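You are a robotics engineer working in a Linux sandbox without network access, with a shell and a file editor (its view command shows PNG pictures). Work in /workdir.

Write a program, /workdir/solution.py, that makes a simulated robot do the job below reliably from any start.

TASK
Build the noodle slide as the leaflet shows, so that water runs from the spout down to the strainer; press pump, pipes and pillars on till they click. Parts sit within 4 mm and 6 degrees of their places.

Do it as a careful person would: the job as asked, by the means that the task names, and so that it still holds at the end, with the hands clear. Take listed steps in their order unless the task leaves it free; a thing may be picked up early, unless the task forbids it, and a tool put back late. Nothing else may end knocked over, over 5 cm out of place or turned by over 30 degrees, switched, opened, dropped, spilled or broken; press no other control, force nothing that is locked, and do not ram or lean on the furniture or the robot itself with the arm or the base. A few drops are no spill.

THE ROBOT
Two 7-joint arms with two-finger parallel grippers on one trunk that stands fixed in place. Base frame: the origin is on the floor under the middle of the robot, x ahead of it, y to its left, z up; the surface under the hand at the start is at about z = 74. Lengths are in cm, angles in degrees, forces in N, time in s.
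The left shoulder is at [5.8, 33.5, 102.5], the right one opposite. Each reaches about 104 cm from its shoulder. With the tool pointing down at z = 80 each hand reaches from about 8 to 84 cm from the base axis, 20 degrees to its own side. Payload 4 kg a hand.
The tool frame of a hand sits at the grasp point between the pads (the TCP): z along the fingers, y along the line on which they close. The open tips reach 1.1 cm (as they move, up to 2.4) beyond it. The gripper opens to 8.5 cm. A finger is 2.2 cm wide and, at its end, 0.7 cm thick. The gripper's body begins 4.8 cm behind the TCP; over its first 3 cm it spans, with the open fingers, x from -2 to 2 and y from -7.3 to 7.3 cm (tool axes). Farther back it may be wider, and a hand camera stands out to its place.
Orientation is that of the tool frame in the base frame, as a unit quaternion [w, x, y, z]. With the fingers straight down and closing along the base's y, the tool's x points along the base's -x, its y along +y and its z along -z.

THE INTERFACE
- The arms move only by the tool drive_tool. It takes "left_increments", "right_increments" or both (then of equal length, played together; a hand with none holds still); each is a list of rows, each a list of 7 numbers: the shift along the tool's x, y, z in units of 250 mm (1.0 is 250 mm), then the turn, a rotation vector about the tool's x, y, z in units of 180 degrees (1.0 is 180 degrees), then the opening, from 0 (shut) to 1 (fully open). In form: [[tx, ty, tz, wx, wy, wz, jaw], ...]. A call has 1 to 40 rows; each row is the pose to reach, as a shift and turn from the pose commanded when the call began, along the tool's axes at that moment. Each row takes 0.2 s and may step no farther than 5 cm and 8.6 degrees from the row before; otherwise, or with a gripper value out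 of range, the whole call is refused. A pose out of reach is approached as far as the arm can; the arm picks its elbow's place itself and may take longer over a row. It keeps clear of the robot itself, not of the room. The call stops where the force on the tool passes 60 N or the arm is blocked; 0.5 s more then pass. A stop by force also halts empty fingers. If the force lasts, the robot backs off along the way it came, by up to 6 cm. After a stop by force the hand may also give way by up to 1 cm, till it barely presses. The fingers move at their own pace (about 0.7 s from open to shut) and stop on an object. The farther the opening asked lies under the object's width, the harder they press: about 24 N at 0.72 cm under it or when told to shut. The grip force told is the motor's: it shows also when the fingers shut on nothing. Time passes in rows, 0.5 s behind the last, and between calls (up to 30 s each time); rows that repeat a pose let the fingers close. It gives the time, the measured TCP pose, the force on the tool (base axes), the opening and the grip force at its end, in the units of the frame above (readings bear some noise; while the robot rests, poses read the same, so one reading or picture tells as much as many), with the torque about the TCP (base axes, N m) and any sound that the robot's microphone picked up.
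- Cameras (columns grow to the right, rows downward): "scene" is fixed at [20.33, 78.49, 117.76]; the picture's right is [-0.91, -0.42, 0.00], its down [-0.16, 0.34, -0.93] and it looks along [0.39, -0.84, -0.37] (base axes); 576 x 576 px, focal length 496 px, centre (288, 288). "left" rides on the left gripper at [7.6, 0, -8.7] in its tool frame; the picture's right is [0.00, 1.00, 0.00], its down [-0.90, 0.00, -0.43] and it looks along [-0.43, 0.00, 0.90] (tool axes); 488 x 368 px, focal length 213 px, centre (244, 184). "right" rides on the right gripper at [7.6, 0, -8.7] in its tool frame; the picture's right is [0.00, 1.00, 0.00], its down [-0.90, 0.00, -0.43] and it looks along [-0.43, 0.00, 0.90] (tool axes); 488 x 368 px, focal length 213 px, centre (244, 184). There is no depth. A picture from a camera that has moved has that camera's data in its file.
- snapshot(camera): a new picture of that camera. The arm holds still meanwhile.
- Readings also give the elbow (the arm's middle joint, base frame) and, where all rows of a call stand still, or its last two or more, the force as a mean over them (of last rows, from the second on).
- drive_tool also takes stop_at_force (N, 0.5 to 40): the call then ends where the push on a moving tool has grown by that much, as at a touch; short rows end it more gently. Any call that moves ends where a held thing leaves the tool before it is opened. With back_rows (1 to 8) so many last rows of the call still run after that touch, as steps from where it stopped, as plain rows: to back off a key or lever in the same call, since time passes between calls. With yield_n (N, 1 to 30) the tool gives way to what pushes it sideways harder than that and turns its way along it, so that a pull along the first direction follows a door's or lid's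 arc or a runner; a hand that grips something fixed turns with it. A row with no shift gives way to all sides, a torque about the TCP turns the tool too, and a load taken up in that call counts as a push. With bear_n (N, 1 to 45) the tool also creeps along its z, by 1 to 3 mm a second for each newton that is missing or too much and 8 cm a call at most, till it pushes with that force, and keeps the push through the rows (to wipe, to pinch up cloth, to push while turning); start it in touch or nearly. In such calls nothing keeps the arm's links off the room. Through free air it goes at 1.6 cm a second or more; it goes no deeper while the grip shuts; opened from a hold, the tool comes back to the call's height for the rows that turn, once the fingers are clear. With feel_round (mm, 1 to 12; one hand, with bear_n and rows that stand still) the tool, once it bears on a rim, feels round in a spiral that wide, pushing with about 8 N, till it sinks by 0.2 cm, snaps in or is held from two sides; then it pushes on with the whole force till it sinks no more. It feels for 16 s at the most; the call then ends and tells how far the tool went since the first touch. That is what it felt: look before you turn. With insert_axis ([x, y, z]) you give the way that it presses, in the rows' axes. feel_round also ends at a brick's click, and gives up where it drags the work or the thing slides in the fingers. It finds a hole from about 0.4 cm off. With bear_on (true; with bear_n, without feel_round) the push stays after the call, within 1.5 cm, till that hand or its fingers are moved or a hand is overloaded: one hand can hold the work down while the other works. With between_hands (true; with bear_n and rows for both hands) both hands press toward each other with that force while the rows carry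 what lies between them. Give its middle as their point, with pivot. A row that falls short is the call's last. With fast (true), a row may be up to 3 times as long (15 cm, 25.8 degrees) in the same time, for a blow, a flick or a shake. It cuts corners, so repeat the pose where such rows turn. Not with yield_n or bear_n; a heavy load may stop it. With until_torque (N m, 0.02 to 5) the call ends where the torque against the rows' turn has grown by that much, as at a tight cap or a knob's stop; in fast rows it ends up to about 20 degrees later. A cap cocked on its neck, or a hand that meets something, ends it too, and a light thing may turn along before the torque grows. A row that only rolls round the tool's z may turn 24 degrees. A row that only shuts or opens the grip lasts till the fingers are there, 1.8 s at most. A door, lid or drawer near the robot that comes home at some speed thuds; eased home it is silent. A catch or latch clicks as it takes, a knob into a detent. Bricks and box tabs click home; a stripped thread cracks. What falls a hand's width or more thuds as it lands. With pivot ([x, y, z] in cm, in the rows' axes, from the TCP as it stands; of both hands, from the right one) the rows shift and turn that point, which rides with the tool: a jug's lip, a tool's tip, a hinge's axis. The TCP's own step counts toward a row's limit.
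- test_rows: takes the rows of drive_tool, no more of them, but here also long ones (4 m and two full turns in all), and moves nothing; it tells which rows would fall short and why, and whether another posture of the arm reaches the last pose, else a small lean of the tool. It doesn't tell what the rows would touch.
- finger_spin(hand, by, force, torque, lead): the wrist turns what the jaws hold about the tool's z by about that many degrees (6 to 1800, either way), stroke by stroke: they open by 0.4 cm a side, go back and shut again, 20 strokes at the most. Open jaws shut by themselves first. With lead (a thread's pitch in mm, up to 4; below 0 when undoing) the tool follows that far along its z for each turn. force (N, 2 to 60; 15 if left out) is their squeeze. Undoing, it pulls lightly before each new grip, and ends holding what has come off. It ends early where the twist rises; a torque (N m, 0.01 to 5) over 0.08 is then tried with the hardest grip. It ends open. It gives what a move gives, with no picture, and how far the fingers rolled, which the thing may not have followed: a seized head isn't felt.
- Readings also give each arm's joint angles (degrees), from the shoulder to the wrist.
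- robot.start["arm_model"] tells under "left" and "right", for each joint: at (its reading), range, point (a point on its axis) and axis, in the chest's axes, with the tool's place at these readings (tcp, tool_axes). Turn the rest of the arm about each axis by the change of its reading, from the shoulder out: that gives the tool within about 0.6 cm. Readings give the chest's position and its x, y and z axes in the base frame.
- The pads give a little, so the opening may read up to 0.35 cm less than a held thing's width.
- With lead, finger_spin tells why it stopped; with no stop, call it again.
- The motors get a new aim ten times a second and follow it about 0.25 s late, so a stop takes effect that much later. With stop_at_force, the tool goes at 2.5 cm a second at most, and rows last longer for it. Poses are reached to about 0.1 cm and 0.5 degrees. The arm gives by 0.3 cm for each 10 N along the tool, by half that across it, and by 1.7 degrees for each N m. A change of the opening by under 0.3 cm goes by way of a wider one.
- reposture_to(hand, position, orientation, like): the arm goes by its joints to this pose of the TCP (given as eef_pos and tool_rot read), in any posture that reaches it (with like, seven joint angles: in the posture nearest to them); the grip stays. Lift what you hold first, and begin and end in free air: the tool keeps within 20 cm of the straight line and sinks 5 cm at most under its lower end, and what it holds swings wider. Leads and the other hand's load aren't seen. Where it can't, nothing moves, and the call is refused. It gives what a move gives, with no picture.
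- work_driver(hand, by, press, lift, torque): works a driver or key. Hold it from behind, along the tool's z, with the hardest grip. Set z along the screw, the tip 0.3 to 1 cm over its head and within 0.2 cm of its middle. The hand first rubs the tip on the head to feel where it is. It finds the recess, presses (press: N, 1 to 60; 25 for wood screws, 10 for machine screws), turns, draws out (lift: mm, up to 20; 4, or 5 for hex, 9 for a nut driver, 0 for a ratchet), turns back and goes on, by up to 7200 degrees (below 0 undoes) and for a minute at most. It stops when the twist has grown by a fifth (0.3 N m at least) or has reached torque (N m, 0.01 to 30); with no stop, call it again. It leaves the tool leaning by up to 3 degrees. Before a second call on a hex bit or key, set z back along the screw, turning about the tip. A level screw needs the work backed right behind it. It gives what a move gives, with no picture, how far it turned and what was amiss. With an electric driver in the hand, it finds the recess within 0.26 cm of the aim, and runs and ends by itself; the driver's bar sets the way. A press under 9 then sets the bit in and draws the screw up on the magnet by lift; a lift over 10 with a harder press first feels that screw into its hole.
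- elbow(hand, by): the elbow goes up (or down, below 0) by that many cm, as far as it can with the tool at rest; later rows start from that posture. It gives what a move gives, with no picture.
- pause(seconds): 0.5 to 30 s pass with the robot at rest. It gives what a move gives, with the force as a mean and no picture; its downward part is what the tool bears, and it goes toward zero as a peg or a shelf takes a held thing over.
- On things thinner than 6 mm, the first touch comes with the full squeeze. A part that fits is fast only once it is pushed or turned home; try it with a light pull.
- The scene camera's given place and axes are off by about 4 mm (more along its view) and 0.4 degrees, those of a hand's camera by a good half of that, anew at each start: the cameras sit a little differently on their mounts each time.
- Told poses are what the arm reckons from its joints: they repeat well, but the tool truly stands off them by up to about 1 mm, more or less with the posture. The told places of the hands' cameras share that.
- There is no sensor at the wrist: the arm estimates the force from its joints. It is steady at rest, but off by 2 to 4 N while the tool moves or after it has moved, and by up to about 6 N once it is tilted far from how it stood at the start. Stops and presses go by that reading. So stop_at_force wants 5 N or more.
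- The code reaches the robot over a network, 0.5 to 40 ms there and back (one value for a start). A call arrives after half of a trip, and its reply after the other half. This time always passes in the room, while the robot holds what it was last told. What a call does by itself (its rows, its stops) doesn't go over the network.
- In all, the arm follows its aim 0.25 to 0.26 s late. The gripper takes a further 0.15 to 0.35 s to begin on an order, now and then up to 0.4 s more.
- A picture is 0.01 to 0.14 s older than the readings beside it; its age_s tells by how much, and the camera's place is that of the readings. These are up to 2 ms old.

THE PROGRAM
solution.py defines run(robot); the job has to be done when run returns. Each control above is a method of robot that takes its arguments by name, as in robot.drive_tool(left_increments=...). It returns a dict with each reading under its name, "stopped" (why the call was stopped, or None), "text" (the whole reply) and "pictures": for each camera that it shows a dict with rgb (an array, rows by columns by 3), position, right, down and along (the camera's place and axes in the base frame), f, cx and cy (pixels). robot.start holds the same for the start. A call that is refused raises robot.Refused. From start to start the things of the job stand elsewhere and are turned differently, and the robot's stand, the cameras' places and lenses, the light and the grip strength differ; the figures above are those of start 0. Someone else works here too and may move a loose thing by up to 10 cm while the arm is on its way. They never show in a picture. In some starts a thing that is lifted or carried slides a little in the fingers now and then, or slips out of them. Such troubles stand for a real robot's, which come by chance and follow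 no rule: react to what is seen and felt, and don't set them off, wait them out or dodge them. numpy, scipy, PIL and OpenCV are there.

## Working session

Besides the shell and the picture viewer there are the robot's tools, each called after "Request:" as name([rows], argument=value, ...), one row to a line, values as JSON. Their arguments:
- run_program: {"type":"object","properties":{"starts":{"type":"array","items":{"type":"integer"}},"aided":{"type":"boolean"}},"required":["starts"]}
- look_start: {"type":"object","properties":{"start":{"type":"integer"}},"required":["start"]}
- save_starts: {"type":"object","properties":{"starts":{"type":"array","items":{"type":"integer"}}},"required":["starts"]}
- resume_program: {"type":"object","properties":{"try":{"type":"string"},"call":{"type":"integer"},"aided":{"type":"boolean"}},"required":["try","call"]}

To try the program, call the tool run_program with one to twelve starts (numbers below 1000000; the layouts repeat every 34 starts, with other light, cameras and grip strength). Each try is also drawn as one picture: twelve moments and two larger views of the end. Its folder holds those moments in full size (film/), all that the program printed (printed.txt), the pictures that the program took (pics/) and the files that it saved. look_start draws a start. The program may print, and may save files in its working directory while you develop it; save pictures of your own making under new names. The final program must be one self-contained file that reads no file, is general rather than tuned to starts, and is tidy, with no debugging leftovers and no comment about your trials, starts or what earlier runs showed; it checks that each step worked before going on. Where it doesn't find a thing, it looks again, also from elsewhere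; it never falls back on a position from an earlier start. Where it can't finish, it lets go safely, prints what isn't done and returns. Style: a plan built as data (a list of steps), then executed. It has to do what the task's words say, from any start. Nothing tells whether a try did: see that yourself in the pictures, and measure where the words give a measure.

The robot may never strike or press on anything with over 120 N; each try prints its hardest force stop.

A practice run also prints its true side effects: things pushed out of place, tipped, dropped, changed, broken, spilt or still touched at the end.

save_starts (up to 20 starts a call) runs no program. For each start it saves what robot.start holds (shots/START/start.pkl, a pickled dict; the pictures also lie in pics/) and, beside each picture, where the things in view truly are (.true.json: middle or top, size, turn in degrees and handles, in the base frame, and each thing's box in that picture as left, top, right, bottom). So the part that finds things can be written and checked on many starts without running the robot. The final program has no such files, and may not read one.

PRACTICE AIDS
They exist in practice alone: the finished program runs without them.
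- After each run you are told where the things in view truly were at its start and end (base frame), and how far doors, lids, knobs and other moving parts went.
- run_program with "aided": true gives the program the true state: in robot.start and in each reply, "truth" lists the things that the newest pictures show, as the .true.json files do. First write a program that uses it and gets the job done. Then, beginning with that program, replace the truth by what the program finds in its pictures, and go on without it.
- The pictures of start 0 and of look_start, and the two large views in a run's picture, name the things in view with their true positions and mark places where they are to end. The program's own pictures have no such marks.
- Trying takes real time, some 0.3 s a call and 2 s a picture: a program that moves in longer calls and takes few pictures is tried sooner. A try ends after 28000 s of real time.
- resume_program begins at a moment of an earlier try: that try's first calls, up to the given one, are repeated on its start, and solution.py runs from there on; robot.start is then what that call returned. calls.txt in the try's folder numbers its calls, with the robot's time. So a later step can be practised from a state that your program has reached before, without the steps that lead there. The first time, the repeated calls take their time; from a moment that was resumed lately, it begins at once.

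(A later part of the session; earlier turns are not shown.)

```bash
cd /workdir; cat dev/p3_sight.py dev/p4_search.py
```

```text
# ---------------------------------------------------------------- the hand's shape

CAMERA = shift(7.57, 0, -8.69) @ turn(y=-25.52) @ turn(z=90)
FULLY_OPEN = 8.5


def finger_tip(opening):
    """How far the finger tips reach beyond the TCP."""
    return np.sqrt(5.715 ** 2 - (opening / 2 - 0.6) ** 2) - 3.3


def finger_boxes(opening):
    """Both fingers as boxes (low corner, high corner) in the tool frame."""
    half, tip = opening / 2, finger_tip(opening)
    finger = [((-1.1, half, tip - 3.8), (1.1, half + 0.75, tip)),
              ((-1.15, half + 0.7, tip - 3.8), (1.15, half + 1.3, tip - 0.6)),
              ((-1.6, half + 0.3, tip - 5.6), (1.6, half + 2.0, tip - 3.8)),
              ((-1.0, half + 1.0, tip - 6.0), (1.0, half + 3.4, tip - 4.2)),
              ((-2.0, min(half, 2.0) + 0.1, -9.5), (2.0, half + 1.0, tip - 5.6)),
              ((-1.0, 2.0, -9.5), (1.0, 7.3, tip - 6.0))]
    mirrored = [((low[0], -high[1], low[2]), (high[0], -low[1], high[2])) for low, high in finger]
    return np.array(finger + mirrored + [((-2.0, -4.3, -9.5), (2.0, 4.3, -4.8))])


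def hand_boxes(opening):
    """The fingers, the wrist and the cameras on it."""
    return np.concatenate([finger_boxes(opening), [((-5.6, -2.0, -11.8), (-3.0, 2.0, -8.0)),
                                                   ((-3.9, -3.9, -36.0), (3.9, 3.9, -9.4)),
                                                   ((3.5, -1.6, -12.5), (10.0, 1.6, -8.2)),
                                                   ((3.5, -4.6, -19.0), (8.0, 4.6, -12.8))]])


def grip_boxes(opening, width):
    """The hand with the room that its pads sweep as they close to the width."""
    tip = finger_tip(opening)
    return np.concatenate([hand_boxes(opening), [((-1.1, y, tip - 3.8), (1.1, y + (opening - width) / 2, tip))
                                                 for y in (-opening / 2, width / 2)]])


# ---------------------------------------------------------------- pictures

WOOD_TINT = np.array([1.0, 0.92, 0.73])
ANY = (-9, -8, 400, 401)

# Hue, saturation and value of each colour, each as: none, full, full, none.
SHADES = {
    DARK: (ANY, (-1, 0, 0.5, 0.8), (-1, 0, 0.35, 0.6)),
    WHITE: (ANY, (-1, 0, 0.13, 0.25), (0.35, 0.55, 2, 3)),
    RED: ((-30, -15, 14, 24), (0.25, 0.45, 2, 3), (0.04, 0.1, 2, 3)),
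    YELLOW: ((30, 37, 57, 64), (0.42, 0.62, 2, 3), (0.15, 0.3, 2, 3)),
    BLUE: ((195, 208, 235, 255), (0.15, 0.35, 2, 3), (0.12, 0.25, 2, 3)),
    CYAN: ((172, 186, 208, 218), (0.2, 0.4, 2, 3), (0.12, 0.25, 2, 3)),
    GREEN: ((62, 78, 130, 155), (0.15, 0.35, 2, 3), (0.04, 0.1, 2, 3)),
    LIME: ((50, 60, 85, 105), (0.06, 0.16, 0.7, 0.9), (0.15, 0.3, 2, 3)),
    BROWN: ((12, 22, 34, 40), (0.35, 0.5, 2, 3), (0.08, 0.16, 2, 3)),
    TAN: ((30, 36, 50, 58), (0.28, 0.42, 0.7, 0.85), (0.15, 0.3, 2, 3)),
    PALE: ((28, 35, 58, 68), (0.05, 0.15, 0.6, 0.75), (0.3, 0.45, 2, 3)),
    SCARLET: ((-30, -15, 14, 24), (0.2, 0.35, 2, 3), (0.22, 0.4, 2, 3)),
}


class Picture:
    """A hand camera's picture. mount is the camera's error of place; it is shared and refined later."""

    def __init__(self, shot, opening, mount, gains=None):
        self.rgb = np.asarray(shot["rgb"], np.float32)
        self.height, self.width = self.rgb.shape[:2]
        self.focal, self.centre = shot["f"], np.array([shot["cx"], shot["cy"]]) - 0.5
        self.told = np.eye(4)
        self.told[:3] = np.transpose([shot[key] for key in ("right", "down", "along", "position")])
        self.told[:3, :3] = Rotation.from_matrix(self.told[:3, :3]).as_matrix()
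        self.tool, self.mount = self.told @ inverse(CAMERA), mount
        fingers = [list(itertools.product(*zip(*box))) for box in finger_boxes(opening)]
        self.free = 1 - self.covered(apply(self.tool, fingers))
        self.free[[0, 1, -2, -1]] = self.free[:, [0, 1, -2, -1]] = 0
        self.gains = self.table_gains() if gains is None else gains

        smooth = cv2.GaussianBlur(self.rgb, (0, 0), 0.6)
        clipped = np.clip((smooth.min(2, keepdims=True) - 235) / 15, 0, 1)
        balanced = smooth * (self.gains + clipped * (1 - self.gains))
        red, green, blue = cv2.split(balanced)
        self.tones = cv2.merge([(red + green + blue) / 3, 1.3 * (red - green), (red + green) / 2 - blue])
        hue, saturation, value = cv2.split(cv2.cvtColor(balanced / 255, cv2.COLOR_RGB2HSV))
        channels = wrapped(hue - 120) + 120, saturation, value
        shades = [np.prod([np.interp(c, band, (0, 1, 1, 0)) for c, band in zip(channels, SHADES[colour])], 0)
                  for colour in sorted(SHADES)]
        slopes = np.sum(np.square(np.gradient(self.tones, axis=(0, 1))), (0, 3))
        self.shades = np.float32(shades + [cv2.GaussianBlur(slopes / (slopes + 6 ** 2), (0, 0), 1.5)])
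        # Pale wood differs from the table only in being lighter or yellower than what is round it.
        ground = cv2.morphologyEx(self.tones, cv2.MORPH_OPEN, np.ones((19, 19), np.uint8))
        self.shades[PALE] *= np.maximum(np.interp(self.tones[..., 0] / (ground[..., 0] + 1), (1.05, 1.2), (0, 1)),
                                        np.interp(self.tones[..., 2] - ground[..., 2], (12, 25), (0, 1)))
        self.glare = np.float32(np.interp(value, (0.84, 0.95), (0, 0.55)) * (saturation < 0.4))

    @property
    def pose(self):
        return self.told @ twist(self.mount)

    def pixels(self, points):
        """Where points given in the camera's frame show."""
        return points[..., :2] / np.maximum(points[..., 2:], 0.5) * self.focal + self.centre

    def project(self, points):
        return self.pixels(apply(inverse(self.pose), points))

    def covered(self, bodies):
        """The pixels behind convex bodies, each given by its corners."""
        mask = np.zeros((self.height, self.width), np.uint8)
        for corners in bodies:
            cv2.fillConvexPoly(mask, cv2.convexHull(self.project(corners).round().astype(np.int32)), 1)
        return cv2.dilate(mask, np.ones((3, 3), np.uint8))

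    def table_gains(self):
        """The white balance that gives the table its known tint."""
        pixels = self.project(lattice((40, 75), (-50, 40), 1.0, TABLE))
        colours = self.sample(self.rgb, pixels[self.shows(pixels)])
        colours = colours[(colours.min(1) > 90) & (colours.max(1) < 252) & (colours[:, 0] > 1.08 * colours[:, 2])]
        gains = WOOD_TINT / np.median([WOOD_TINT, *(colours / colours[:, 1:2])], 0)
        return np.float32(np.clip(gains / gains[1], 0.85, 1.15))

    def sample(self, image, pixels):
        flat = pixels.reshape(-1, 2).astype(np.float32)
        padded = np.resize(flat, (-(-len(flat) // 1024) * 1024, 2)).reshape(-1, 1024, 2)
        values = cv2.remap(image, padded, None, cv2.INTER_LINEAR).reshape(-1, *image.shape[2:])
        return values[:len(flat)].reshape(pixels.shape[:-1] + image.shape[2:])

    def cells(self, pixels):
        """Rows and columns; what lies outside the picture falls on its border."""
        return (np.clip(pixels[..., 1] + 0.5, 0, self.height - 1).astype(int),
                np.clip(pixels[..., 0] + 0.5, 0, self.width - 1).astype(int))

    def shows(self, pixels):
        return self.free[self.cells(pixels)] > 0

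    def shade(self, colours, pixels):
        """How well each pixel matches its colour, from 0 to 1."""
        return self.shades[(colours, *self.cells(pixels))]


def first_hits(rays, corners):
    """For rays from the origin: the multiple of each that first meets a triangle, and which."""
    a, b, c = corners.transpose(1, 0, 2)
    edges = np.stack([np.cross(b, c), np.cross(c, a), np.cross(a, b)]).astype(np.float32)
    shares = rays.astype(np.float32) @ edges.transpose(0, 2, 1)
    within = (shares.min(0) >= 0) | (shares.max(0) <= 0)
    with np.errstate(divide="ignore", invalid="ignore"):
        depths = np.sum(a * edges[0], 1).astype(np.float32) / shares.sum(0)
    depths = np.where(within & (depths > 0), depths, np.inf)
    return depths.min(1), depths.argmin(1)


def unhidden(points, solids):
    """Which points no solid hides; points and the solids' poses are in the camera's frame."""
    seen = points[:, 2] > 2
    ranges = np.linalg.norm(points, axis=1)
    for mesh, view in solids:
        middle = apply(view, mesh.middle)
        near = seen & (np.linalg.norm(np.cross(points, middle), axis=1) < mesh.radius * ranges)
        if near.any():
            depths = first_hits(points[near], apply(view, mesh.corners))[0]
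            seen[near] = depths > 1 - 0.15 / ranges[near]
    return seen


def in_view(picture, solids):
    back = inverse(picture.pose)
    return [(mesh, back @ pose) for mesh, pose in solids]


# ---------------------------------------------------------------- fitting meshes to edges

def outline(picture, mesh, view, others=(), spacing=3.0):
    """Points on the mesh's visible edges, their normals in the picture, and the colours behind and
    before each along its normal (-1 for the background)."""
    eye = inverse(view)[:3, 3]
    facing = np.sum((eye - mesh.corners[:, 0]) * mesh.normals, 1)[mesh.sides] > 0
    drawn = np.flatnonzero((facing[:, 0] != facing[:, 1]) | (mesh.creases & facing.any(1)))
    drawn = drawn[(apply(view, mesh.ends[drawn])[..., 2] > 2).all(1)]
    pixels = picture.pixels(apply(view, mesh.ends[drawn]))
    spans = pixels[:, 1] - pixels[:, 0]
    normals = unit(spans[:, ::-1] * (1, -1))
    colours = np.full((len(drawn), 2), -1)
    for faces, faced in zip(mesh.sides[drawn].T, facing[drawn].T):
        before = np.sum((picture.pixels(apply(view, mesh.corners[faces].mean(1))) - pixels[:, 0]) * normals, 1) > 0
        colours[faced, before[faced].astype(int)] = mesh.colours[faces[faced]]

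    marks = np.concatenate([[0], np.cumsum(np.minimum(np.linalg.norm(spans, axis=1), 600))])
    along = np.arange(spacing / 2, marks[-1], spacing)
    edge = np.searchsorted(marks, along) - 1
    share = ((along - marks[edge]) / np.diff(marks)[edge])[:, None]
    points = mesh.ends[drawn[edge], 0] * (1 - share) + mesh.ends[drawn[edge], 1] * share
    seen = np.flatnonzero(picture.shows(picture.pixels(apply(view, points))))
    seen = seen[unhidden(apply(view, points[seen]), [(mesh, view), *others])]
    return points[seen], normals[edge[seen]], colours[edge[seen]]


def edge_matches(picture, mesh, view, reach, others=()):
    """For points on the mesh's edges: the nearest fitting edge in the picture, and its strength (0 to 1)."""
    points, normals, colours = outline(picture, mesh, view, others)
    if not len(points):
        return points, normals, np.zeros(0), np.zeros(0)
    pixels = picture.pixels(apply(view, points))
    steps = np.arange(-reach - 1.25, reach + 1.3, 0.5)
    lines = pixels[:, None] + steps[:, None] * normals[:, None]
    beside = normals[:, None, ::-1] * (1, -1)
    tones = sum(picture.sample(picture.tones, lines + k * beside) for k in (-1, 0, 1)) / 3
    slopes = np.linalg.norm(tones[:, 3:] - tones[:, :-3], axis=2)
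    before, here, after = slopes[:, :-2], slopes[:, 1:-1], slopes[:, 2:]
    places = steps[1:-4] + 0.75
    spots = pixels[:, None] + places[:, None] * normals[:, None]

    agreement = ((here >= before) & (here > after) & picture.shows(spots)).astype(float)
    for own, way in zip(colours.T, (-2.0, 2.0)):
        shade = picture.shade(np.where(own < 0, colours.max(1), own)[:, None], spots + way * normals[:, None])
        agreement *= np.where(own[:, None] < 0, 1 - 0.6 * shade, 0.4 + 0.6 * shade)
    merit = agreement * here / (here + 40) * np.exp(-0.7 * (places / reach) ** 2)
    pick = np.arange(len(points)), merit.argmax(1)
    offsets = places[pick[1]] + 0.25 * (before[pick] - after[pick]) / np.minimum(before[pick] - 2 * here[pick] + after[pick], -1e-3)
    strength = agreement[pick] * here[pick] ** 2 / (here[pick] ** 2 + 15 ** 2)
    return points, normals, np.sum(pixels * normals, 1) + np.clip(offsets, -reach - 1, reach + 1), strength


def fit(mesh, pictures, views_of, spread, others=(), reaches=(4, 2.5, 1.5)):
    """Finds the numbers x for which the mesh, seen from views_of(x), lies on the pictures' edges.

    spread tells how far from zero each number is expected. Returns x and the share of the
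    mesh's edges that the pictures confirm.
    """
    spread = np.asarray(spread, float)
    x, support = np.zeros(len(spread)), 0.0
    blockers = [in_view(picture, others) for picture in pictures]
    for reach in reaches:
        matches = [edge_matches(picture, mesh, view, reach, blocking)
                   for picture, view, blocking in zip(pictures, views_of(x), blockers)]
        strength = np.concatenate([match[3] for match in matches])
        if len(strength) < 12:
            return x, 0.0

        def misses(x):
            return np.concatenate([np.sum(picture.pixels(apply(view, points)) * normals, 1) - found for picture, view,
                                   (points, normals, found, _) in zip(pictures, views_of(x), matches)])

        miss = misses(x)
        slopes = np.transpose([(misses(x + step) - miss) * 100 for step in np.diag(spread / 100)])
        for scale in (0.6 * reach, 0.4 * reach, 0.3 * reach, 0.3 * reach):
            weighted = slopes.T * strength / (1 + (miss / scale) ** 2) / (4 * scale ** 2)
            step = np.linalg.solve(weighted @ slopes + np.eye(len(x)), -weighted @ miss - x / spread)
            x, miss = x + step * spread, miss + slopes @ step
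        support = np.mean(strength * np.exp(-(miss / 1.2) ** 2))
    return x, support


def fit_with_jumps(mesh, pictures, views_of, spread, jumps, others=()):
    """Like fit, but where it fits clearly better, some of the numbers may have jumped by a few times jumps."""
    x, support = fit(mesh, pictures, views_of, spread, others)
    for _ in range(2):
        trials = []
        for jump, times in itertools.product(np.diag(jumps)[np.nonzero(jumps)], (-2.5, -1, 1, 2.5)):
            more, agreed = fit(mesh, pictures, lambda more: views_of(x + times * jump + more), spread + jump, others)
            trials.append((agreed, x + times * jump + more))
        agreed, jumped = max(trials, key=lambda trial: trial[0])
        if agreed < support + 0.05:
            break
        x, support = jumped, agreed
    return x, support


# ---------------------------------------------------------------- finding meshes by their colours

def slid(pose, x):
    """The pose moved over the table: along x, along y and round the upright."""
    return shift(x[0], x[1]) @ turned_about(pose, pose[:3, 3], (0, 0, x[2]))


def tumbled(mesh, pose, x):
    """The pose shifted by x[:3] and turned by x[3:] about the mesh's middle, in the mesh's axes."""
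    return shift(*x[:3]) @ pose @ turned_about(np.eye(4), mesh.middle, x[3:])


def colour_scores(mesh, pictures, maps, poses, count):
    """For each pose: how well the pixels under count points of the mesh match their colours."""
    faces = mesh.cloud_faces[:count]
    points, normals = np.float32(mesh.cloud[:count]), np.float32(mesh.normals[faces])
    colours = mesh.colours[faces]
    worth = np.float32(np.where(colours == TAN, 0.3, 1.0))
    scores, weights = np.zeros(len(poses)), np.full(len(poses), 0.3)
    for picture, (shades, free) in zip(pictures, maps):
        for first in range(0, len(poses), 4000):
            batch = slice(first, first + 4000)
            views = np.float32(inverse(picture.pose) @ poses[batch])
            turns = views[:, :3, :3].transpose(0, 2, 1)
            eyes = -(turns @ views[:, :3, 3:])[..., 0]
            facing = np.maximum(eyes @ normals.T - np.sum(points * normals, 1), 0) * worth
            cells = picture.cells(picture.pixels(points @ turns + views[:, None, :3, 3]))
            facing *= free[cells] / (facing.sum(1, keepdims=True) + 1e-6)
            scores[batch] += np.sum(facing * shades[(colours, *cells)], 1)
            weights[batch] += facing.sum(1)
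    return scores / weights


def contrast_maps(picture, mesh, point, others):
    """The shades less their surroundings' at the mesh's scale, and the pixels that nothing else explains."""
    blur = 1 + 2 * int(2.2 * np.median(mesh.high - mesh.low) * picture.focal
                       / max(np.linalg.norm(point - picture.pose[:3, 3]), 10) / 2)
    bodies = [apply(pose, body) for other, pose in others
              for body in ([other.vertices] if other.radius < 12 else other.corners[other.colours != DARK])]
    back = inverse(picture.pose)
    taken = picture.covered([body for body in bodies if apply(back, body)[:, 2].min() > 1])
    shades = picture.shades.copy()
    for colour in np.unique(mesh.colours):
        shades[colour] -= 0.9 * cv2.blur(shades[colour] * (1 - taken), (blur, blur))
    return shades, np.float32(picture.free * (1 - taken))


def proposals(mesh, pictures, poses, yaw_pitch, others, count, free=False):
    """The best distinct poses by colour, refined between the places and yaws that were given;
    if free, in height and tilt too."""
    def varied(pose, x):
        return tumbled(mesh, pose, x * (1, 1, 1.3, 16, 16, 16)) if free else slid(pose, x[:3] * (1, 1, yaw_pitch))

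    maps = [contrast_maps(picture, mesh, poses[:, :3, 3].mean(0), others) for picture in pictures]
    poses = poses[np.argsort(-colour_scores(mesh, pictures, maps, poses, 60))[:800]]
    poses = poses[np.argsort(-colour_scores(mesh, pictures, maps, poses, 300))]
    random = np.random.default_rng(0)
    found = []
    while len(poses) and len(found) < count:
        best = poses[0]
        poses = poses[np.linalg.norm((poses - best)[:, :3] @ (*mesh.middle, 1), axis=1) > 2.5]
        for size in (1.0, 0.8, 0.6, 0.4, 0.3, 0.2) * free + (0.6, 0.3, 0.15):
            near = np.array([best] + [varied(best, x) for x in random.normal(0, size, (50, 6))])
            best = near[colour_scores(mesh, pictures, maps, near, 300).argmax()]
        found.append(best)
    return found


def cover(mesh, pose, pictures, others):
    """How well the mesh's visible surface has its colours, and how many whole views of it that rests on."""
    points, faces = mesh.cloud[:400], mesh.cloud_faces[:400]
    colours = mesh.colours[faces]
    matched, shown, views = np.zeros(len(SHADES)), np.zeros(len(SHADES)), 0.0
    for picture in pictures:
        view = inverse(picture.pose) @ pose
        seen = apply(view, points)
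        facing = np.maximum(-np.sum(unit(seen) * (mesh.normals[faces] @ view[:3, :3].T), 1), 0)
        facing[facing > 0] *= unhidden(seen[facing > 0], [(mesh, view)])
        weights = facing / (facing.sum() + 1e-6) * picture.shows(picture.pixels(seen))
        weights[weights > 0] *= unhidden(seen[weights > 0], in_view(picture, others))
        washed_out = picture.glare[picture.cells(picture.pixels(seen))] * np.isin(colours, (TAN, LIME))
        matched += np.bincount(colours, weights * np.maximum(picture.shade(colours, picture.pixels(seen)), washed_out), len(SHADES))
        shown += np.bincount(colours, weights, len(SHADES))
        views += weights.sum()
    worth = np.sqrt(shown) * (np.arange(len(SHADES)) != DARK) + 1e-9
    return np.exp(np.average(np.log(0.05 + 0.95 * matched / (shown + 1e-9)), weights=worth)), views


def placings(rest, places, yaws):
    """The pose rest, turned by each yaw, at each place."""
    poses = np.tile([turn(z=yaw) @ rest for yaw in yaws], (len(places), 1, 1, 1))
    poses[..., :3, 3] += places[:, None]
    return poses.reshape(-1, 4, 4)
```

```bash
cd /workdir; cat dev/p5_arm.py dev/p6_scene.py
```

```text
# ---------------------------------------------------------------- an arm

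HAND_LENGTH, UPPER_ARM, FOREARM = 30.95, 42.08, 31.43
SHORTEST_STRETCH, LONGEST_STRETCH, SHARPEST_BEND = 30.0, 72.0, 110.0
PLAIN_POSTURE = [-32, 7, 0, 94, 0, 80, 6]
DOWN = turn(y=180)

# stretch: from shoulder to wrist; bend and roll: of the wrist; droop: how far the hand points below
# the forearm's line; front: how far the wrist is before the robot.
Posture = namedtuple("Posture", "stretch bend roll droop front")


class Setback(Exception):
    """A step didn't go as planned."""


def between(a, b, pitch=4.6, angle=8.0):
    """Evenly spaced poses from just after a to b."""
    vector = rotation_vector(inverse(a) @ b)
    count = int(max(distance(a, b) / pitch, np.linalg.norm(vector) / angle)) + 1
    return [shift(*(b - a)[:3, 3] * k / count) @ a @ turn(*vector * k / count) for k in range(1, count + 1)]


def righted(pose, share):
    """The tool's pose with a share of its lean taken out."""
    return turned_about(pose, pose[:3, 3], unit(np.cross(UP, pose[:3, 2])) * lean(pose @ DOWN) * share)


class Arm:
    def __init__(self, robot, name):
        self.robot, self.name = robot, name
        self.side = 1 if name == "left" else -1
        self.shoulder = np.array([5.8, 33.5 * self.side, 102.5])
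        self.note(robot.start)
        self.opening, self.closed = FULLY_OPEN, False
        self.heard = ""
        self.held, self.hold, self.source, self.girth = None, None, None, 0.0
        self.mount = np.zeros(6)
        self.gains = Picture(robot.start["pictures"][name], self.width, self.mount).gains

    def note(self, reply):
        position, quaternion, width, joints = (np.array(reply[f"{self.name}_{what}"], float)
                                               for what in ("eef_pos", "tool_rot", "grip_width", "joint angles"))
        self.tool = shift(*position)
        self.tool[:3, :3] = Rotation.from_quat(np.roll(quaternion, -1)).as_matrix()
        self.width, self.joints = float(np.clip(width, 0, FULLY_OPEN)), joints

    def look(self):
        picture = Picture(self.robot.snapshot(camera=self.name)["pictures"][self.name], self.width, self.mount, self.gains)
        self.tool = picture.tool
        return picture

    def is_empty(self):
        return not self.held or self.width < self.girth - 0.8

    def check_grip(self):
        if self.held and self.is_empty():
            raise Setback(f"the {self.held.kind.name} slipped out of the fingers")

    def posture(self, pose):
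        """How the arm has the tool at the pose, with the elbow up."""
        wrist = pose[:3, 3] - HAND_LENGTH * pose[:3, 2]
        stretch, way = np.linalg.norm(wrist - self.shoulder), unit(wrist - self.shoulder)
        up = unit(UP - way[2] * way)
        slope = np.arccos(np.clip((FOREARM ** 2 - UPPER_ARM ** 2 + stretch ** 2) / (2 * FOREARM * stretch), -1, 1))
        x, y, z = (np.cos(slope) * way - np.sin(slope) * up) @ pose[:3, :3]
        below = -(np.sin(slope) * way + np.cos(slope) * up) @ pose[:3, 2]
        return Posture(stretch, *np.degrees([np.arccos(z), -np.arctan2(y, x), np.arcsin(below)]), wrist[0])

    def leaned(self, pose):
        """The pose, leaned about the TCP as far as the arm's length and the wrist's bend ask."""
        axis = unit(np.cross(pose[:3, 2], pose[:3, 3] - self.shoulder))
        for angle in np.arange(0, 45, 0.5):
            trial = turned_about(pose, pose[:3, 3], axis * angle)
            posture = self.posture(trial)
            if posture.stretch <= LONGEST_STRETCH and posture.bend <= SHARPEST_BEND:
                break
        return trial

    def swing(self, a, b):
        """Poses from a to b, turning the way round that the wrist's roll allows. The tool is righted
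        on the way where that keeps the wrist off the body, or bent: a straight one may flip over."""
        short = heading(b @ inverse(a))
        ways = []
        for yaw, righting in itertools.product((short, short - np.copysign(360, short)), (0, 1)):
            tilt = rotation_vector(inverse(a) @ turn(z=-yaw) @ b)
            count = int(max(distance(a, b) / 4.4, np.hypot(yaw, np.linalg.norm(tilt)) / 7.5)) + 1
            poses = [righted(shift(*(b - a)[:3, 3] * k) @ turned_about(a, a[:3, 3], (0, 0, yaw * k)) @ turn(*tilt * k),
                             righting * np.sin(np.pi * k)) for k in np.linspace(0, 1, count + 1)]
            postures = [self.posture(pose) for pose in poses]
            rolls = np.unwrap([self.roll()] + [posture.roll + 180 * self.is_flipped() for posture in postures], period=360)
            straits = sum(max(20 - posture.droop, 0) + 2 * max(23 - posture.front, 0) for posture in postures)
            ways.append((max(abs(rolls[-1]), 150) + 0.15 * abs(yaw) + min(straits, 40) + 5 * righting + 0.01 * straits, poses[1:]))
        return [self.leaned(pose) for pose in min(ways, key=lambda way: way[0])[1]]

    def roll(self):
        return self.joints[6] * self.side

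    def eased(self):
        """The tool's pose, rolled back if the wrist's roll is at its limit."""
        return self.tool @ turn(z=-np.copysign(60, self.roll()) if abs(self.roll()) > 172 else 0)

    def drive(self, poses, **options):
        """Moves the tool through the poses. Returns why it stopped early, or None."""
        while poses:
            start, rows = self.tool, []
            steps = between(start, poses[0]) + poses[1:]
            poses = steps[:1] + [pose for a, b in zip(steps, steps[1:]) for pose in between(a, b)]
            while poses and len(rows) < 40 and not (rows and np.linalg.norm(rows[-1][3:6]) > 0.9):
                step = inverse(start) @ poses.pop(0)
                rows.append([*(step[:3, 3] / 25).tolist(), *(rotation_vector(step) / 180).tolist(),
                             0.0 if self.closed else float(self.opening / FULLY_OPEN)])
            try:
                reply = self.robot.drive_tool(**{f"{self.name}_increments": rows}, **options)
            except self.robot.Refused as refusal:
                raise Setback(f"a move was refused: {refusal}")
            self.note(reply)
            self.heard += str(reply.get("heard") or "")
            if reply["stopped"]:
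                return str(reply["stopped"])
        return None

    def move(self, poses):
        """A move through free air, which has to arrive."""
        if not poses:
            return
        stopped = self.drive(list(poses))
        self.check_grip()
        if stopped:
            raise Setback(f"the {self.name} hand stopped: {stopped}")
        if distance(self.tool, poses[-1]) > 1.5 or angle_between(self.tool, poses[-1]) > 5:
            raise Setback(f"the {self.name} hand fell short of its aim")

    def bear(self, force, stroke=None, **options):
        """Presses straight down, at rest or along a stroke."""
        poses = [self.tool] * 8 if stroke is None else between(self.tool, shift(*stroke) @ self.tool, 0.3)
        self.drive(poses, bear_n=force, insert_axis=(-self.tool[2, :3]).tolist(), **options)
        self.check_grip()

    def is_flipped(self):
        return bool(self.joints[5] < 0)

    def is_wound(self):
        """Passing the elbow round the shoulder's upright axis winds that joint toward its limit."""
        return abs(self.joints[2]) > 60 or self.joints[1] < -5 or self.is_flipped()

    def unwind(self):
        """Takes the plain posture. A flipped wrist has to straighten for that, so the hand ends raised."""
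        pose = self.tool @ turned_about(np.eye(4), -HAND_LENGTH * UP, (0, 55 * self.is_flipped(), 0))
        quaternion = np.roll(Rotation.from_matrix(pose[:3, :3]).as_quat(), 1)
        try:
            self.note(self.robot.reposture_to(hand=self.name, position=pose[:3, 3].tolist(),
                                              orientation=quaternion.tolist(), like=PLAIN_POSTURE))
        except self.robot.Refused:
            print(f"the {self.name} arm keeps its posture")

    def shut(self):
        self.closed = True
        self.drive([self.tool] * 3)

    def open(self):
        """Back to the opening that the fingers had before they shut."""
        self.closed = False
        self.drive([self.tool] * 3)


def camera_pose(target, yaw, slant, gap):
    """The tool pose from which the camera, gap away, has the target in clear view.

    The tool closes along y turned by yaw. With no slant the target lies straight below the camera.
    """
    pose = turn(z=yaw) @ turn(y=15 - slant) @ DOWN
    ray = apply(turn(z=yaw) @ turn(y=-slant), -UP)
    return shift(*target - gap * ray - (pose @ CAMERA)[:3, 3]) @ pose


# ---------------------------------------------------------------- what stands where

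SURE, SURE_EDGES = 0.09, 0.28
TABLE_X, TABLE_Y = (-25, 38), (-54, 52)


class Match(namedtuple("Match", "quality edges pose")):
    """How well a pose agrees with the pictures: in all, and by its edges alone."""

    def confirms(self, level):
        """Whether an expected part is there; glare can hide its colour, but not its outline."""
        return self.quality > level * SURE or self.edges > level * SURE_EDGES


def judged(mesh, pose, support, pictures, others):
    """The match of a pose whose edges have this support, its colours counted in."""
    share, views = cover(mesh, pose, pictures, others)
    return Match(support * share * views / (views + 0.3), support, pose)


def matched(mesh, pose, pictures, others):
    """The pose fitted to the pictures by sliding it, and how well it then agrees with them."""
    backs = [inverse(picture.pose) for picture in pictures]
    x, support = fit(mesh, pictures, lambda x: backs @ slid(pose, x), (0.6, 0.6, 10), others)
    return judged(mesh, slid(pose, x), support, pictures, others)


def matched_freely(mesh, pose, pictures, others):
    """The same with the height and the tilt free too."""
    backs = [inverse(picture.pose) for picture in pictures]
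    x, support = fit(mesh, pictures, lambda x: backs @ tumbled(mesh, pose, x), (0.5, 0.5, 0.5, 6, 6, 12), others)
    return judged(mesh, tumbled(mesh, pose, x), support, pictures, others)


def polished(mesh, found, pictures, others):
    """The match after swings about either end and random jumps, for as long as they better it."""
    random, angle = np.random.default_rng(0), 60 / mesh.radius
    swings = [turned_about(np.eye(4), end * UP, times * angle * axis)
              for end in (0, mesh.high[2]) for axis in np.eye(3)[:2] for times in (-2, -1, 1, 2)]
    while True:
        jumps = [tumbled(mesh, found.pose, x) for x in random.normal(0, (0.8, 0.8, 0.8, angle, angle, 25), (16, 6))]
        jumped = best([matched_freely(mesh, pose, pictures, others) for pose in jumps + list(found.pose @ swings)])
        if jumped.quality <= 1.1 * found.quality + 0.003:
            return best([found, jumped])
        found = jumped


def aimed(kind, pose, pictures, sweep=40):
    """A spout's thin nozzle is sought apart from its cap: the pose is turned to where it clearly shows."""
    if kind is not SPOUT:
        return pose
    yaws = np.arange(-sweep, sweep + 1, 2)
    scores, counts = np.zeros((2, len(yaws)))
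    for (k, yaw), picture in itertools.product(enumerate(yaws), pictures):
        view = inverse(picture.pose) @ pose @ turn(z=yaw)
        points, normals, found, strength = edge_matches(picture, kind.mesh, view, 4)
        miss = np.sum(picture.pixels(apply(view, points)) * normals, 1) - found
        hits = (strength * np.exp(-(miss / 2.4) ** 2))[points[:, 0] > 1.9]
        scores[k], counts[k] = scores[k] + np.sum(hits - 0.12), counts[k] + len(hits)
    gain = (scores.max() - scores[np.abs(yaws) <= 4].max()) / (counts.max() + 10)
    return pose @ turn(z=yaws[scores.argmax()]) if gain > 0.15 else pose


def standings(kind, places):
    """Upright poses at the places; only a chute is so long that its yaw counts from the first."""
    return placings(np.eye(4), places[::3], np.arange(0, 180, 15)) if kind is CHUTE else placings(np.eye(4), places, [0])


def best(matches):
    return max(matches, key=lambda match: match.quality)


class Part:
    """pose is None while it isn't known where the part is; step is the step that has seated it.

    quality is that of its last match in a survey; misses counts how often it was wanted and not seen;
    doubts are places where it wrongly seemed to be.
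    """

    def __init__(self, kind):
        self.kind, self.pose, self.step = kind, None, None
        self.quality, self.misses, self.doubts, self.dropped = 0.0, 0, [], False

    def middle(self, pose=None):
        return apply(self.pose if pose is None else pose, self.kind.mesh.middle)

    def likeliest(self, matches):
        """The best of the matches. Each doubt about its place counts against a match, and so
        does leaning or lying, unless the part has been dropped."""
        def trust(pose):
            doubts = sum(np.linalg.norm(self.middle(pose) - place) < 2.5 for place in self.doubts)
            return 0.6 ** (doubts + (not is_upright(pose) and not self.dropped))

        return best([match._replace(quality=match.quality * trust(match.pose)) for match in matches])


class Scene:
    """table is the point that the searches centre on: straight ahead at first, then where the basin was found."""

    def __init__(self):
        self.basin, self.leaflet = None, None
        self.table = np.array([58.0, 0.0, TABLE])
        self.parts = [Part(kind) for kind in KIT]

    def solids(self, without=None):
        things = [(BASIN, self.basin), (LEAFLET, self.leaflet)] + [(p.kind.mesh, p.pose) for p in self.parts if p is not without]
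        return [(mesh, pose) for mesh, pose in things if pose is not None]

    def points(self, without=None):
        return np.float32(np.concatenate([[self.table]] + [apply(pose, mesh.points) for mesh, pose in self.solids(without)]))

    def loose(self, kind=None):
        return [part for part in self.parts if part.step is None and kind in (None, part.kind)]

    def strays(self):
        """The loose parts in or over the basin, the highest first."""
        return sorted((part for part in self.loose() if part.pose is not None and self.in_basin(part.middle())),
                      key=lambda part: -part.middle()[2])

    def roof(self, stray):
        """The highest seated chute or spout above a stray part, or None."""
        above = [part for part in self.parts if part.step and part.kind in (CHUTE, SPOUT) and part.middle()[2] > stray.middle()[2]]
        return max(above, key=lambda part: part.middle()[2], default=None)

    def undone(self):
        return [step for step in PLAN if not any(part.step is step for part in self.parts)]

    def in_basin(self, points, margin=0.0):
        return (np.abs(apply(inverse(self.basin), points)[..., :2]) < np.add((14.0, 14.8), margin)).all(-1)

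    def table_places(self, pitch):
        """Points on the table and on the basin's floor, before the leaflet, where a part may be."""
        places = lattice(self.table[0] + TABLE_X, self.table[1] + TABLE_Y, pitch, TABLE)
        places[self.in_basin(places), 2] += FLOOR
        if self.leaflet is None:
            return places
        behind = apply(inverse(self.leaflet), places)
        return places[(behind[:, 0] < 0) | (np.abs(behind[:, 1]) > 21)]

    def vacant(self, places, part):
        """Of the places, those where the other things leave room for this part; never none."""
        room = cKDTree(self.points(part)).query(places + UP * 2.5)[0]
        return places[room >= min(part.kind.mesh.high[1] - 0.8, 1.8, room.max())]

    def is_taken(self, part, pose):
        """Whether another loose part is where this one would be at the pose."""
        return any(clearance(part.kind.mesh.box, pose, apply(other.pose, other.kind.mesh.points)) < 0.2
                   for other in self.loose() if other is not part and other.pose is not None)

    def weighed(self, part, match, resting):
        """The match, lowered where the part would be sunk in something, or would lean on nothing."""
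        points, others = apply(match.pose, part.kind.mesh.points), self.points(part)
        if points[:, 2].min() < TABLE - 0.6 or clearance(part.kind.core, match.pose, others) == 0:
            return match._replace(quality=0.5 * match.quality)
        propped = cKDTree(others).query(points)[0].min() < 0.8
        return match if resting else match._replace(quality=(0.9 if propped else 0.65) * match.quality)

    def places_round(self, part, count):
        places = self.table_places(0.7)
        return places[np.argsort(np.linalg.norm(places - part.middle(), axis=1))[:count]]

    def set_basin(self, pose):
        self.table = pose[:3, 3] if self.basin is None else self.table
        self.basin = pose
        for part in self.parts:
            if part.step:
                part.pose = pose @ part.step.place

    def landmarks(self):
        """The basin's marks with the parts that are fast on it, as one mesh, and all that may hide them."""
        fast = [part for part in self.parts if part.step and part.step.clicks]
        mesh = Mesh(*mark_pieces(), *[(apply(p.step.place, p.kind.mesh.corners), p.kind.mesh.colours) for p in fast])
        return mesh, [(other, pose) for other, pose in self.solids() if not any(pose is part.pose for part in fast)]

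    def find_basin(self, pictures):
        """Returns whether it was found."""
        mesh = self.landmarks()[0]
        poses = placings(np.eye(4), lattice((35, 85), (-30, 30), 1.0, TABLE), np.arange(-30, 31, 5))
        found = best([matched(mesh, pose, pictures, []) for pose in proposals(mesh, pictures, poses, 5, [], 3)])
        if found.quality > SURE:
            self.set_basin(found.pose)
        return found.quality > SURE

    def track_basin(self, pictures):
        """Follows the small shifts that pressing gives the basin. Returns whether it was seen."""
        mesh, others = self.landmarks()
        backs = [inverse(picture.pose) for picture in pictures]
        x, support = fit_with_jumps(mesh, pictures, lambda x: backs @ slid(self.basin, x), (0.2, 0.2, 0.3), (0.4, 0.4, 0), others)
        if support > 0.18:
            self.set_basin(slid(self.basin, x))
        return support > 0.18

    def calibrate(self, arms, pictures):
        """Fits both cameras' mounts and the basin's place together."""
        hands = [[arm.mount is picture.mount for arm in arms].index(True) for picture in pictures]

        def views_of(x):
            return [inverse(picture.told @ twist(x[6 * hand:])) @ slid(self.basin, x[12:]) for picture, hand in zip(pictures, hands)]

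        x, _ = fit(MARKS, pictures, views_of, ([0.2] * 3 + [0.3] * 3) * 2 + [0.5, 0.5, 1], self.solids()[1:], (5, 3, 2, 1.5))
        arms[0].mount[:], arms[1].mount[:] = x[:6], x[6:12]
        self.set_basin(slid(self.basin, x[12:]))

    def find_leaflet(self, pictures):
        x, y = self.table[:2]
        poses = placings(np.eye(4), lattice((x + 15, x + 38), (y - 20, y + 20), 1.0, TABLE), np.arange(-24, 25, 4))
        self.leaflet = proposals(LEAFLET_PRINT, pictures, poses, 4, [], 1)[0]

    def search(self, part, pictures, places, count=4):
        """The best match for the part standing upright at one of the places."""
        kind, others, places = part.kind, self.solids(part), self.vacant(places, part)
        yaws = {CHUTE: (0, 180), SPOUT: range(0, 360, 24)}.get(kind, (0, 30, 60) if kind.period else (0,))
        starts = proposals(kind.cues[0], pictures, standings(kind, places), 12, others, count)
        found = part.likeliest(matched(kind.mesh, pose @ turn(z=yaw), pictures, others) for yaw in yaws for pose in starts)
        return part.likeliest([matched(kind.mesh, aimed(kind, found.pose, pictures, 180), pictures, others)])

    def ground(self, kind, pose):
        """The point of the table or of the basin's floor under a part at this pose."""
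        x, y, _ = apply(pose, kind.mesh.middle * UP)
        return shift(x, y, TABLE + FLOOR * self.in_basin((x, y, TABLE)))

    def settled(self, kind, pose):
        """The nearest pose in which a part stands or lies flat on the ground."""
        rest = max((rest @ turn(z=spin) for rest in kind.rests for spin in kind.spins), key=lambda rest: rest[2, :3] @ pose[2, :3])
        return self.ground(kind, pose) @ turn(z=heading(pose @ inverse(rest))) @ rest

    def search_dropped(self, part, pictures, places, count):
        """The best match for the part near one of the places, also where it lies or leans on something."""
        kind, mesh, others = part.kind, part.kind.mesh, self.solids(part)
        lying = placings(kind.sides[0], places[::2], np.arange(0, 360, 10))
        starts = [self.ground(kind, pose) @ turn(z=heading(pose @ inverse(kind.sides[0])) + yaw) @ rest
                  for cue in kind.cues for pose in proposals(cue, pictures, lying, 8, others, count)
                  for yaw in range(0, 360, 45 if max(mesh.high - mesh.low) < 8 else 180) for rest in kind.rests[1:]]
        starts += [pose for poses in (lying, standings(kind, places))
                   for pose in proposals(mesh, pictures, poses, 0, others, count // 2, True)]
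        rough = sorted((matched_freely(mesh, pose, pictures, others) for pose in starts),
                       key=lambda match: -part.likeliest([match]).quality)[:3]
        fine = [polished(mesh, match, pictures, others) for match in rough]
        rests = [self.settled(kind, match.pose) for match in rough + fine]
        rests += [self.basin @ step.place for step in self.undone()[:1] if step.kind is kind and step.clicks]
        return part.likeliest([self.weighed(part, match, False) for match in fine]
                              + [self.weighed(part, matched(mesh, pose, pictures, others), True) for pose in rests])

    def confirm(self, part, pictures):
        return part.likeliest([matched(part.kind.mesh, part.pose, pictures, self.solids(part))])

    def find_parts(self, pictures):
        """Confirms the loose parts where they were, then searches for the others, ever more widely."""
        places = self.table_places(1.0)

        def where_it_was(part):
            return [] if part.pose is None else [self.confirm(part, pictures)]

        def beside_the_basin(part):
            return [self.search(part, pictures, places[~self.in_basin(places, 1)])]

        def anywhere(part):
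            return [search(part, pictures, places, 12) for search in (self.search, self.search_dropped)]

        missing = self.loose()
        for matches, enough in ((where_it_was, SURE), (beside_the_basin, 1.5 * SURE), (anywhere, SURE)):
            for part in missing:
                lenience = 0.8 ** min(part.misses, 4) if matches is anywhere else 1
                part.quality, _, part.pose = best([Match(enough * lenience, 0, None)] + matches(part))
            missing = [part for part in missing if part.pose is None]

    def find_toppled(self, pictures):
        """Tells standing from lying for the loose parts that aren't plainly seen as they were."""
        for part in self.loose():
            if part.pose is not None:
                found, places = self.confirm(part, pictures), self.places_round(part, 300)
                if found.quality < 3 * SURE or part.dropped:
                    part.quality, _, part.pose = best([self.weighed(part, found, True), self.search(part, pictures, places, 2),
                                                       self.search_dropped(part, pictures, places, 2)])

    def refit(self, part, picture, yaw, spread, jumps):
        """The part's match after sliding it along and across the direction yaw and turning it."""
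        mesh, others, back = part.kind.mesh, self.solids(part), inverse(picture.pose)
        pose, axes = aimed(part.kind, part.pose, [picture]), turn(z=yaw)[:3, :3]
        x, support = fit_with_jumps(mesh, [picture], lambda x: [back @ slid(pose, axes @ x)], spread, jumps, others)
        return judged(mesh, slid(pose, axes @ x), support, [picture], others)

    def relocate(self, part, picture):
        """Refits a loose part in the picture; where it isn't at its place, searches round about."""
        found = self.refit(part, picture, heading(part.pose), (0.4, 0.4, 6), (0.5, 0.3, 0))
        if found.quality < 2 * SURE and is_upright(part.pose) and part.pose[2, 3] < TABLE + 1:
            other = self.search(part, [picture], self.places_round(part, 1100))
            if other.quality > 1.5 * max(found.quality, SURE) and (distance(other.pose, found.pose) > 1 or found.quality < SURE):
                found = other
        part.pose = part.kind.alike(found.pose, part.pose) if found.confirms(0.7) else None

    def is_gone(self, part, pictures):
        share, views = cover(part.kind.mesh, part.pose, pictures, self.solids(part))
        return views > 0.5 and share < 0.25

    def follow_parts(self, target, picture):
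        """Refits the target and any other loose part in view that has been moved."""
        for part in self.loose():
            if part is target or (part.pose is not None and self.is_gone(part, [picture])):
                self.relocate(part, picture)

    def misfit(self, part, step, pictures):
        """The part's match near its seat, free in all six ways, and how far off that is (1 is the limit)."""
        kind, others = part.kind, self.solids(part)
        seat = kind.alike(self.basin @ step.place, part.pose)
        start = aimed(kind, seat, pictures)
        backs = [inverse(picture.pose) @ start for picture in pictures]
        x, support = fit_with_jumps(kind.mesh, pictures, lambda x: backs @ twist(x), (0.15, 0.15, 0.2, 1, 1, 2),
                                    (0.4, 0.4, 0.5, 5, 5, 5 * (kind is CHUTE)), others)
        error = kind.alike(inverse(seat) @ start @ twist(x), np.eye(4))
        dx, dy, dz = apply(error, kind.mesh.middle * UP) - kind.mesh.middle * UP
        return (judged(kind.mesh, seat @ error, support, pictures, others),
                max(np.hypot(dx, dy) / 0.4, dz / 0.8, lean(error) / 4.5, abs(heading(error)) / 4.5))

    def unseated(self, pictures):
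        """Of the parts that only rest on their seats: those clearly seen off them, each with its pose if known."""
        for part in self.parts:
            if part.step and not part.step.clicks and part.kind is not SLEEVE:
                found, misfit = self.misfit(part, part.step, pictures)
                if found.quality > SURE and misfit > 2:
                    yield part, found.pose
                elif self.is_gone(part, pictures):
                    yield part, None
```

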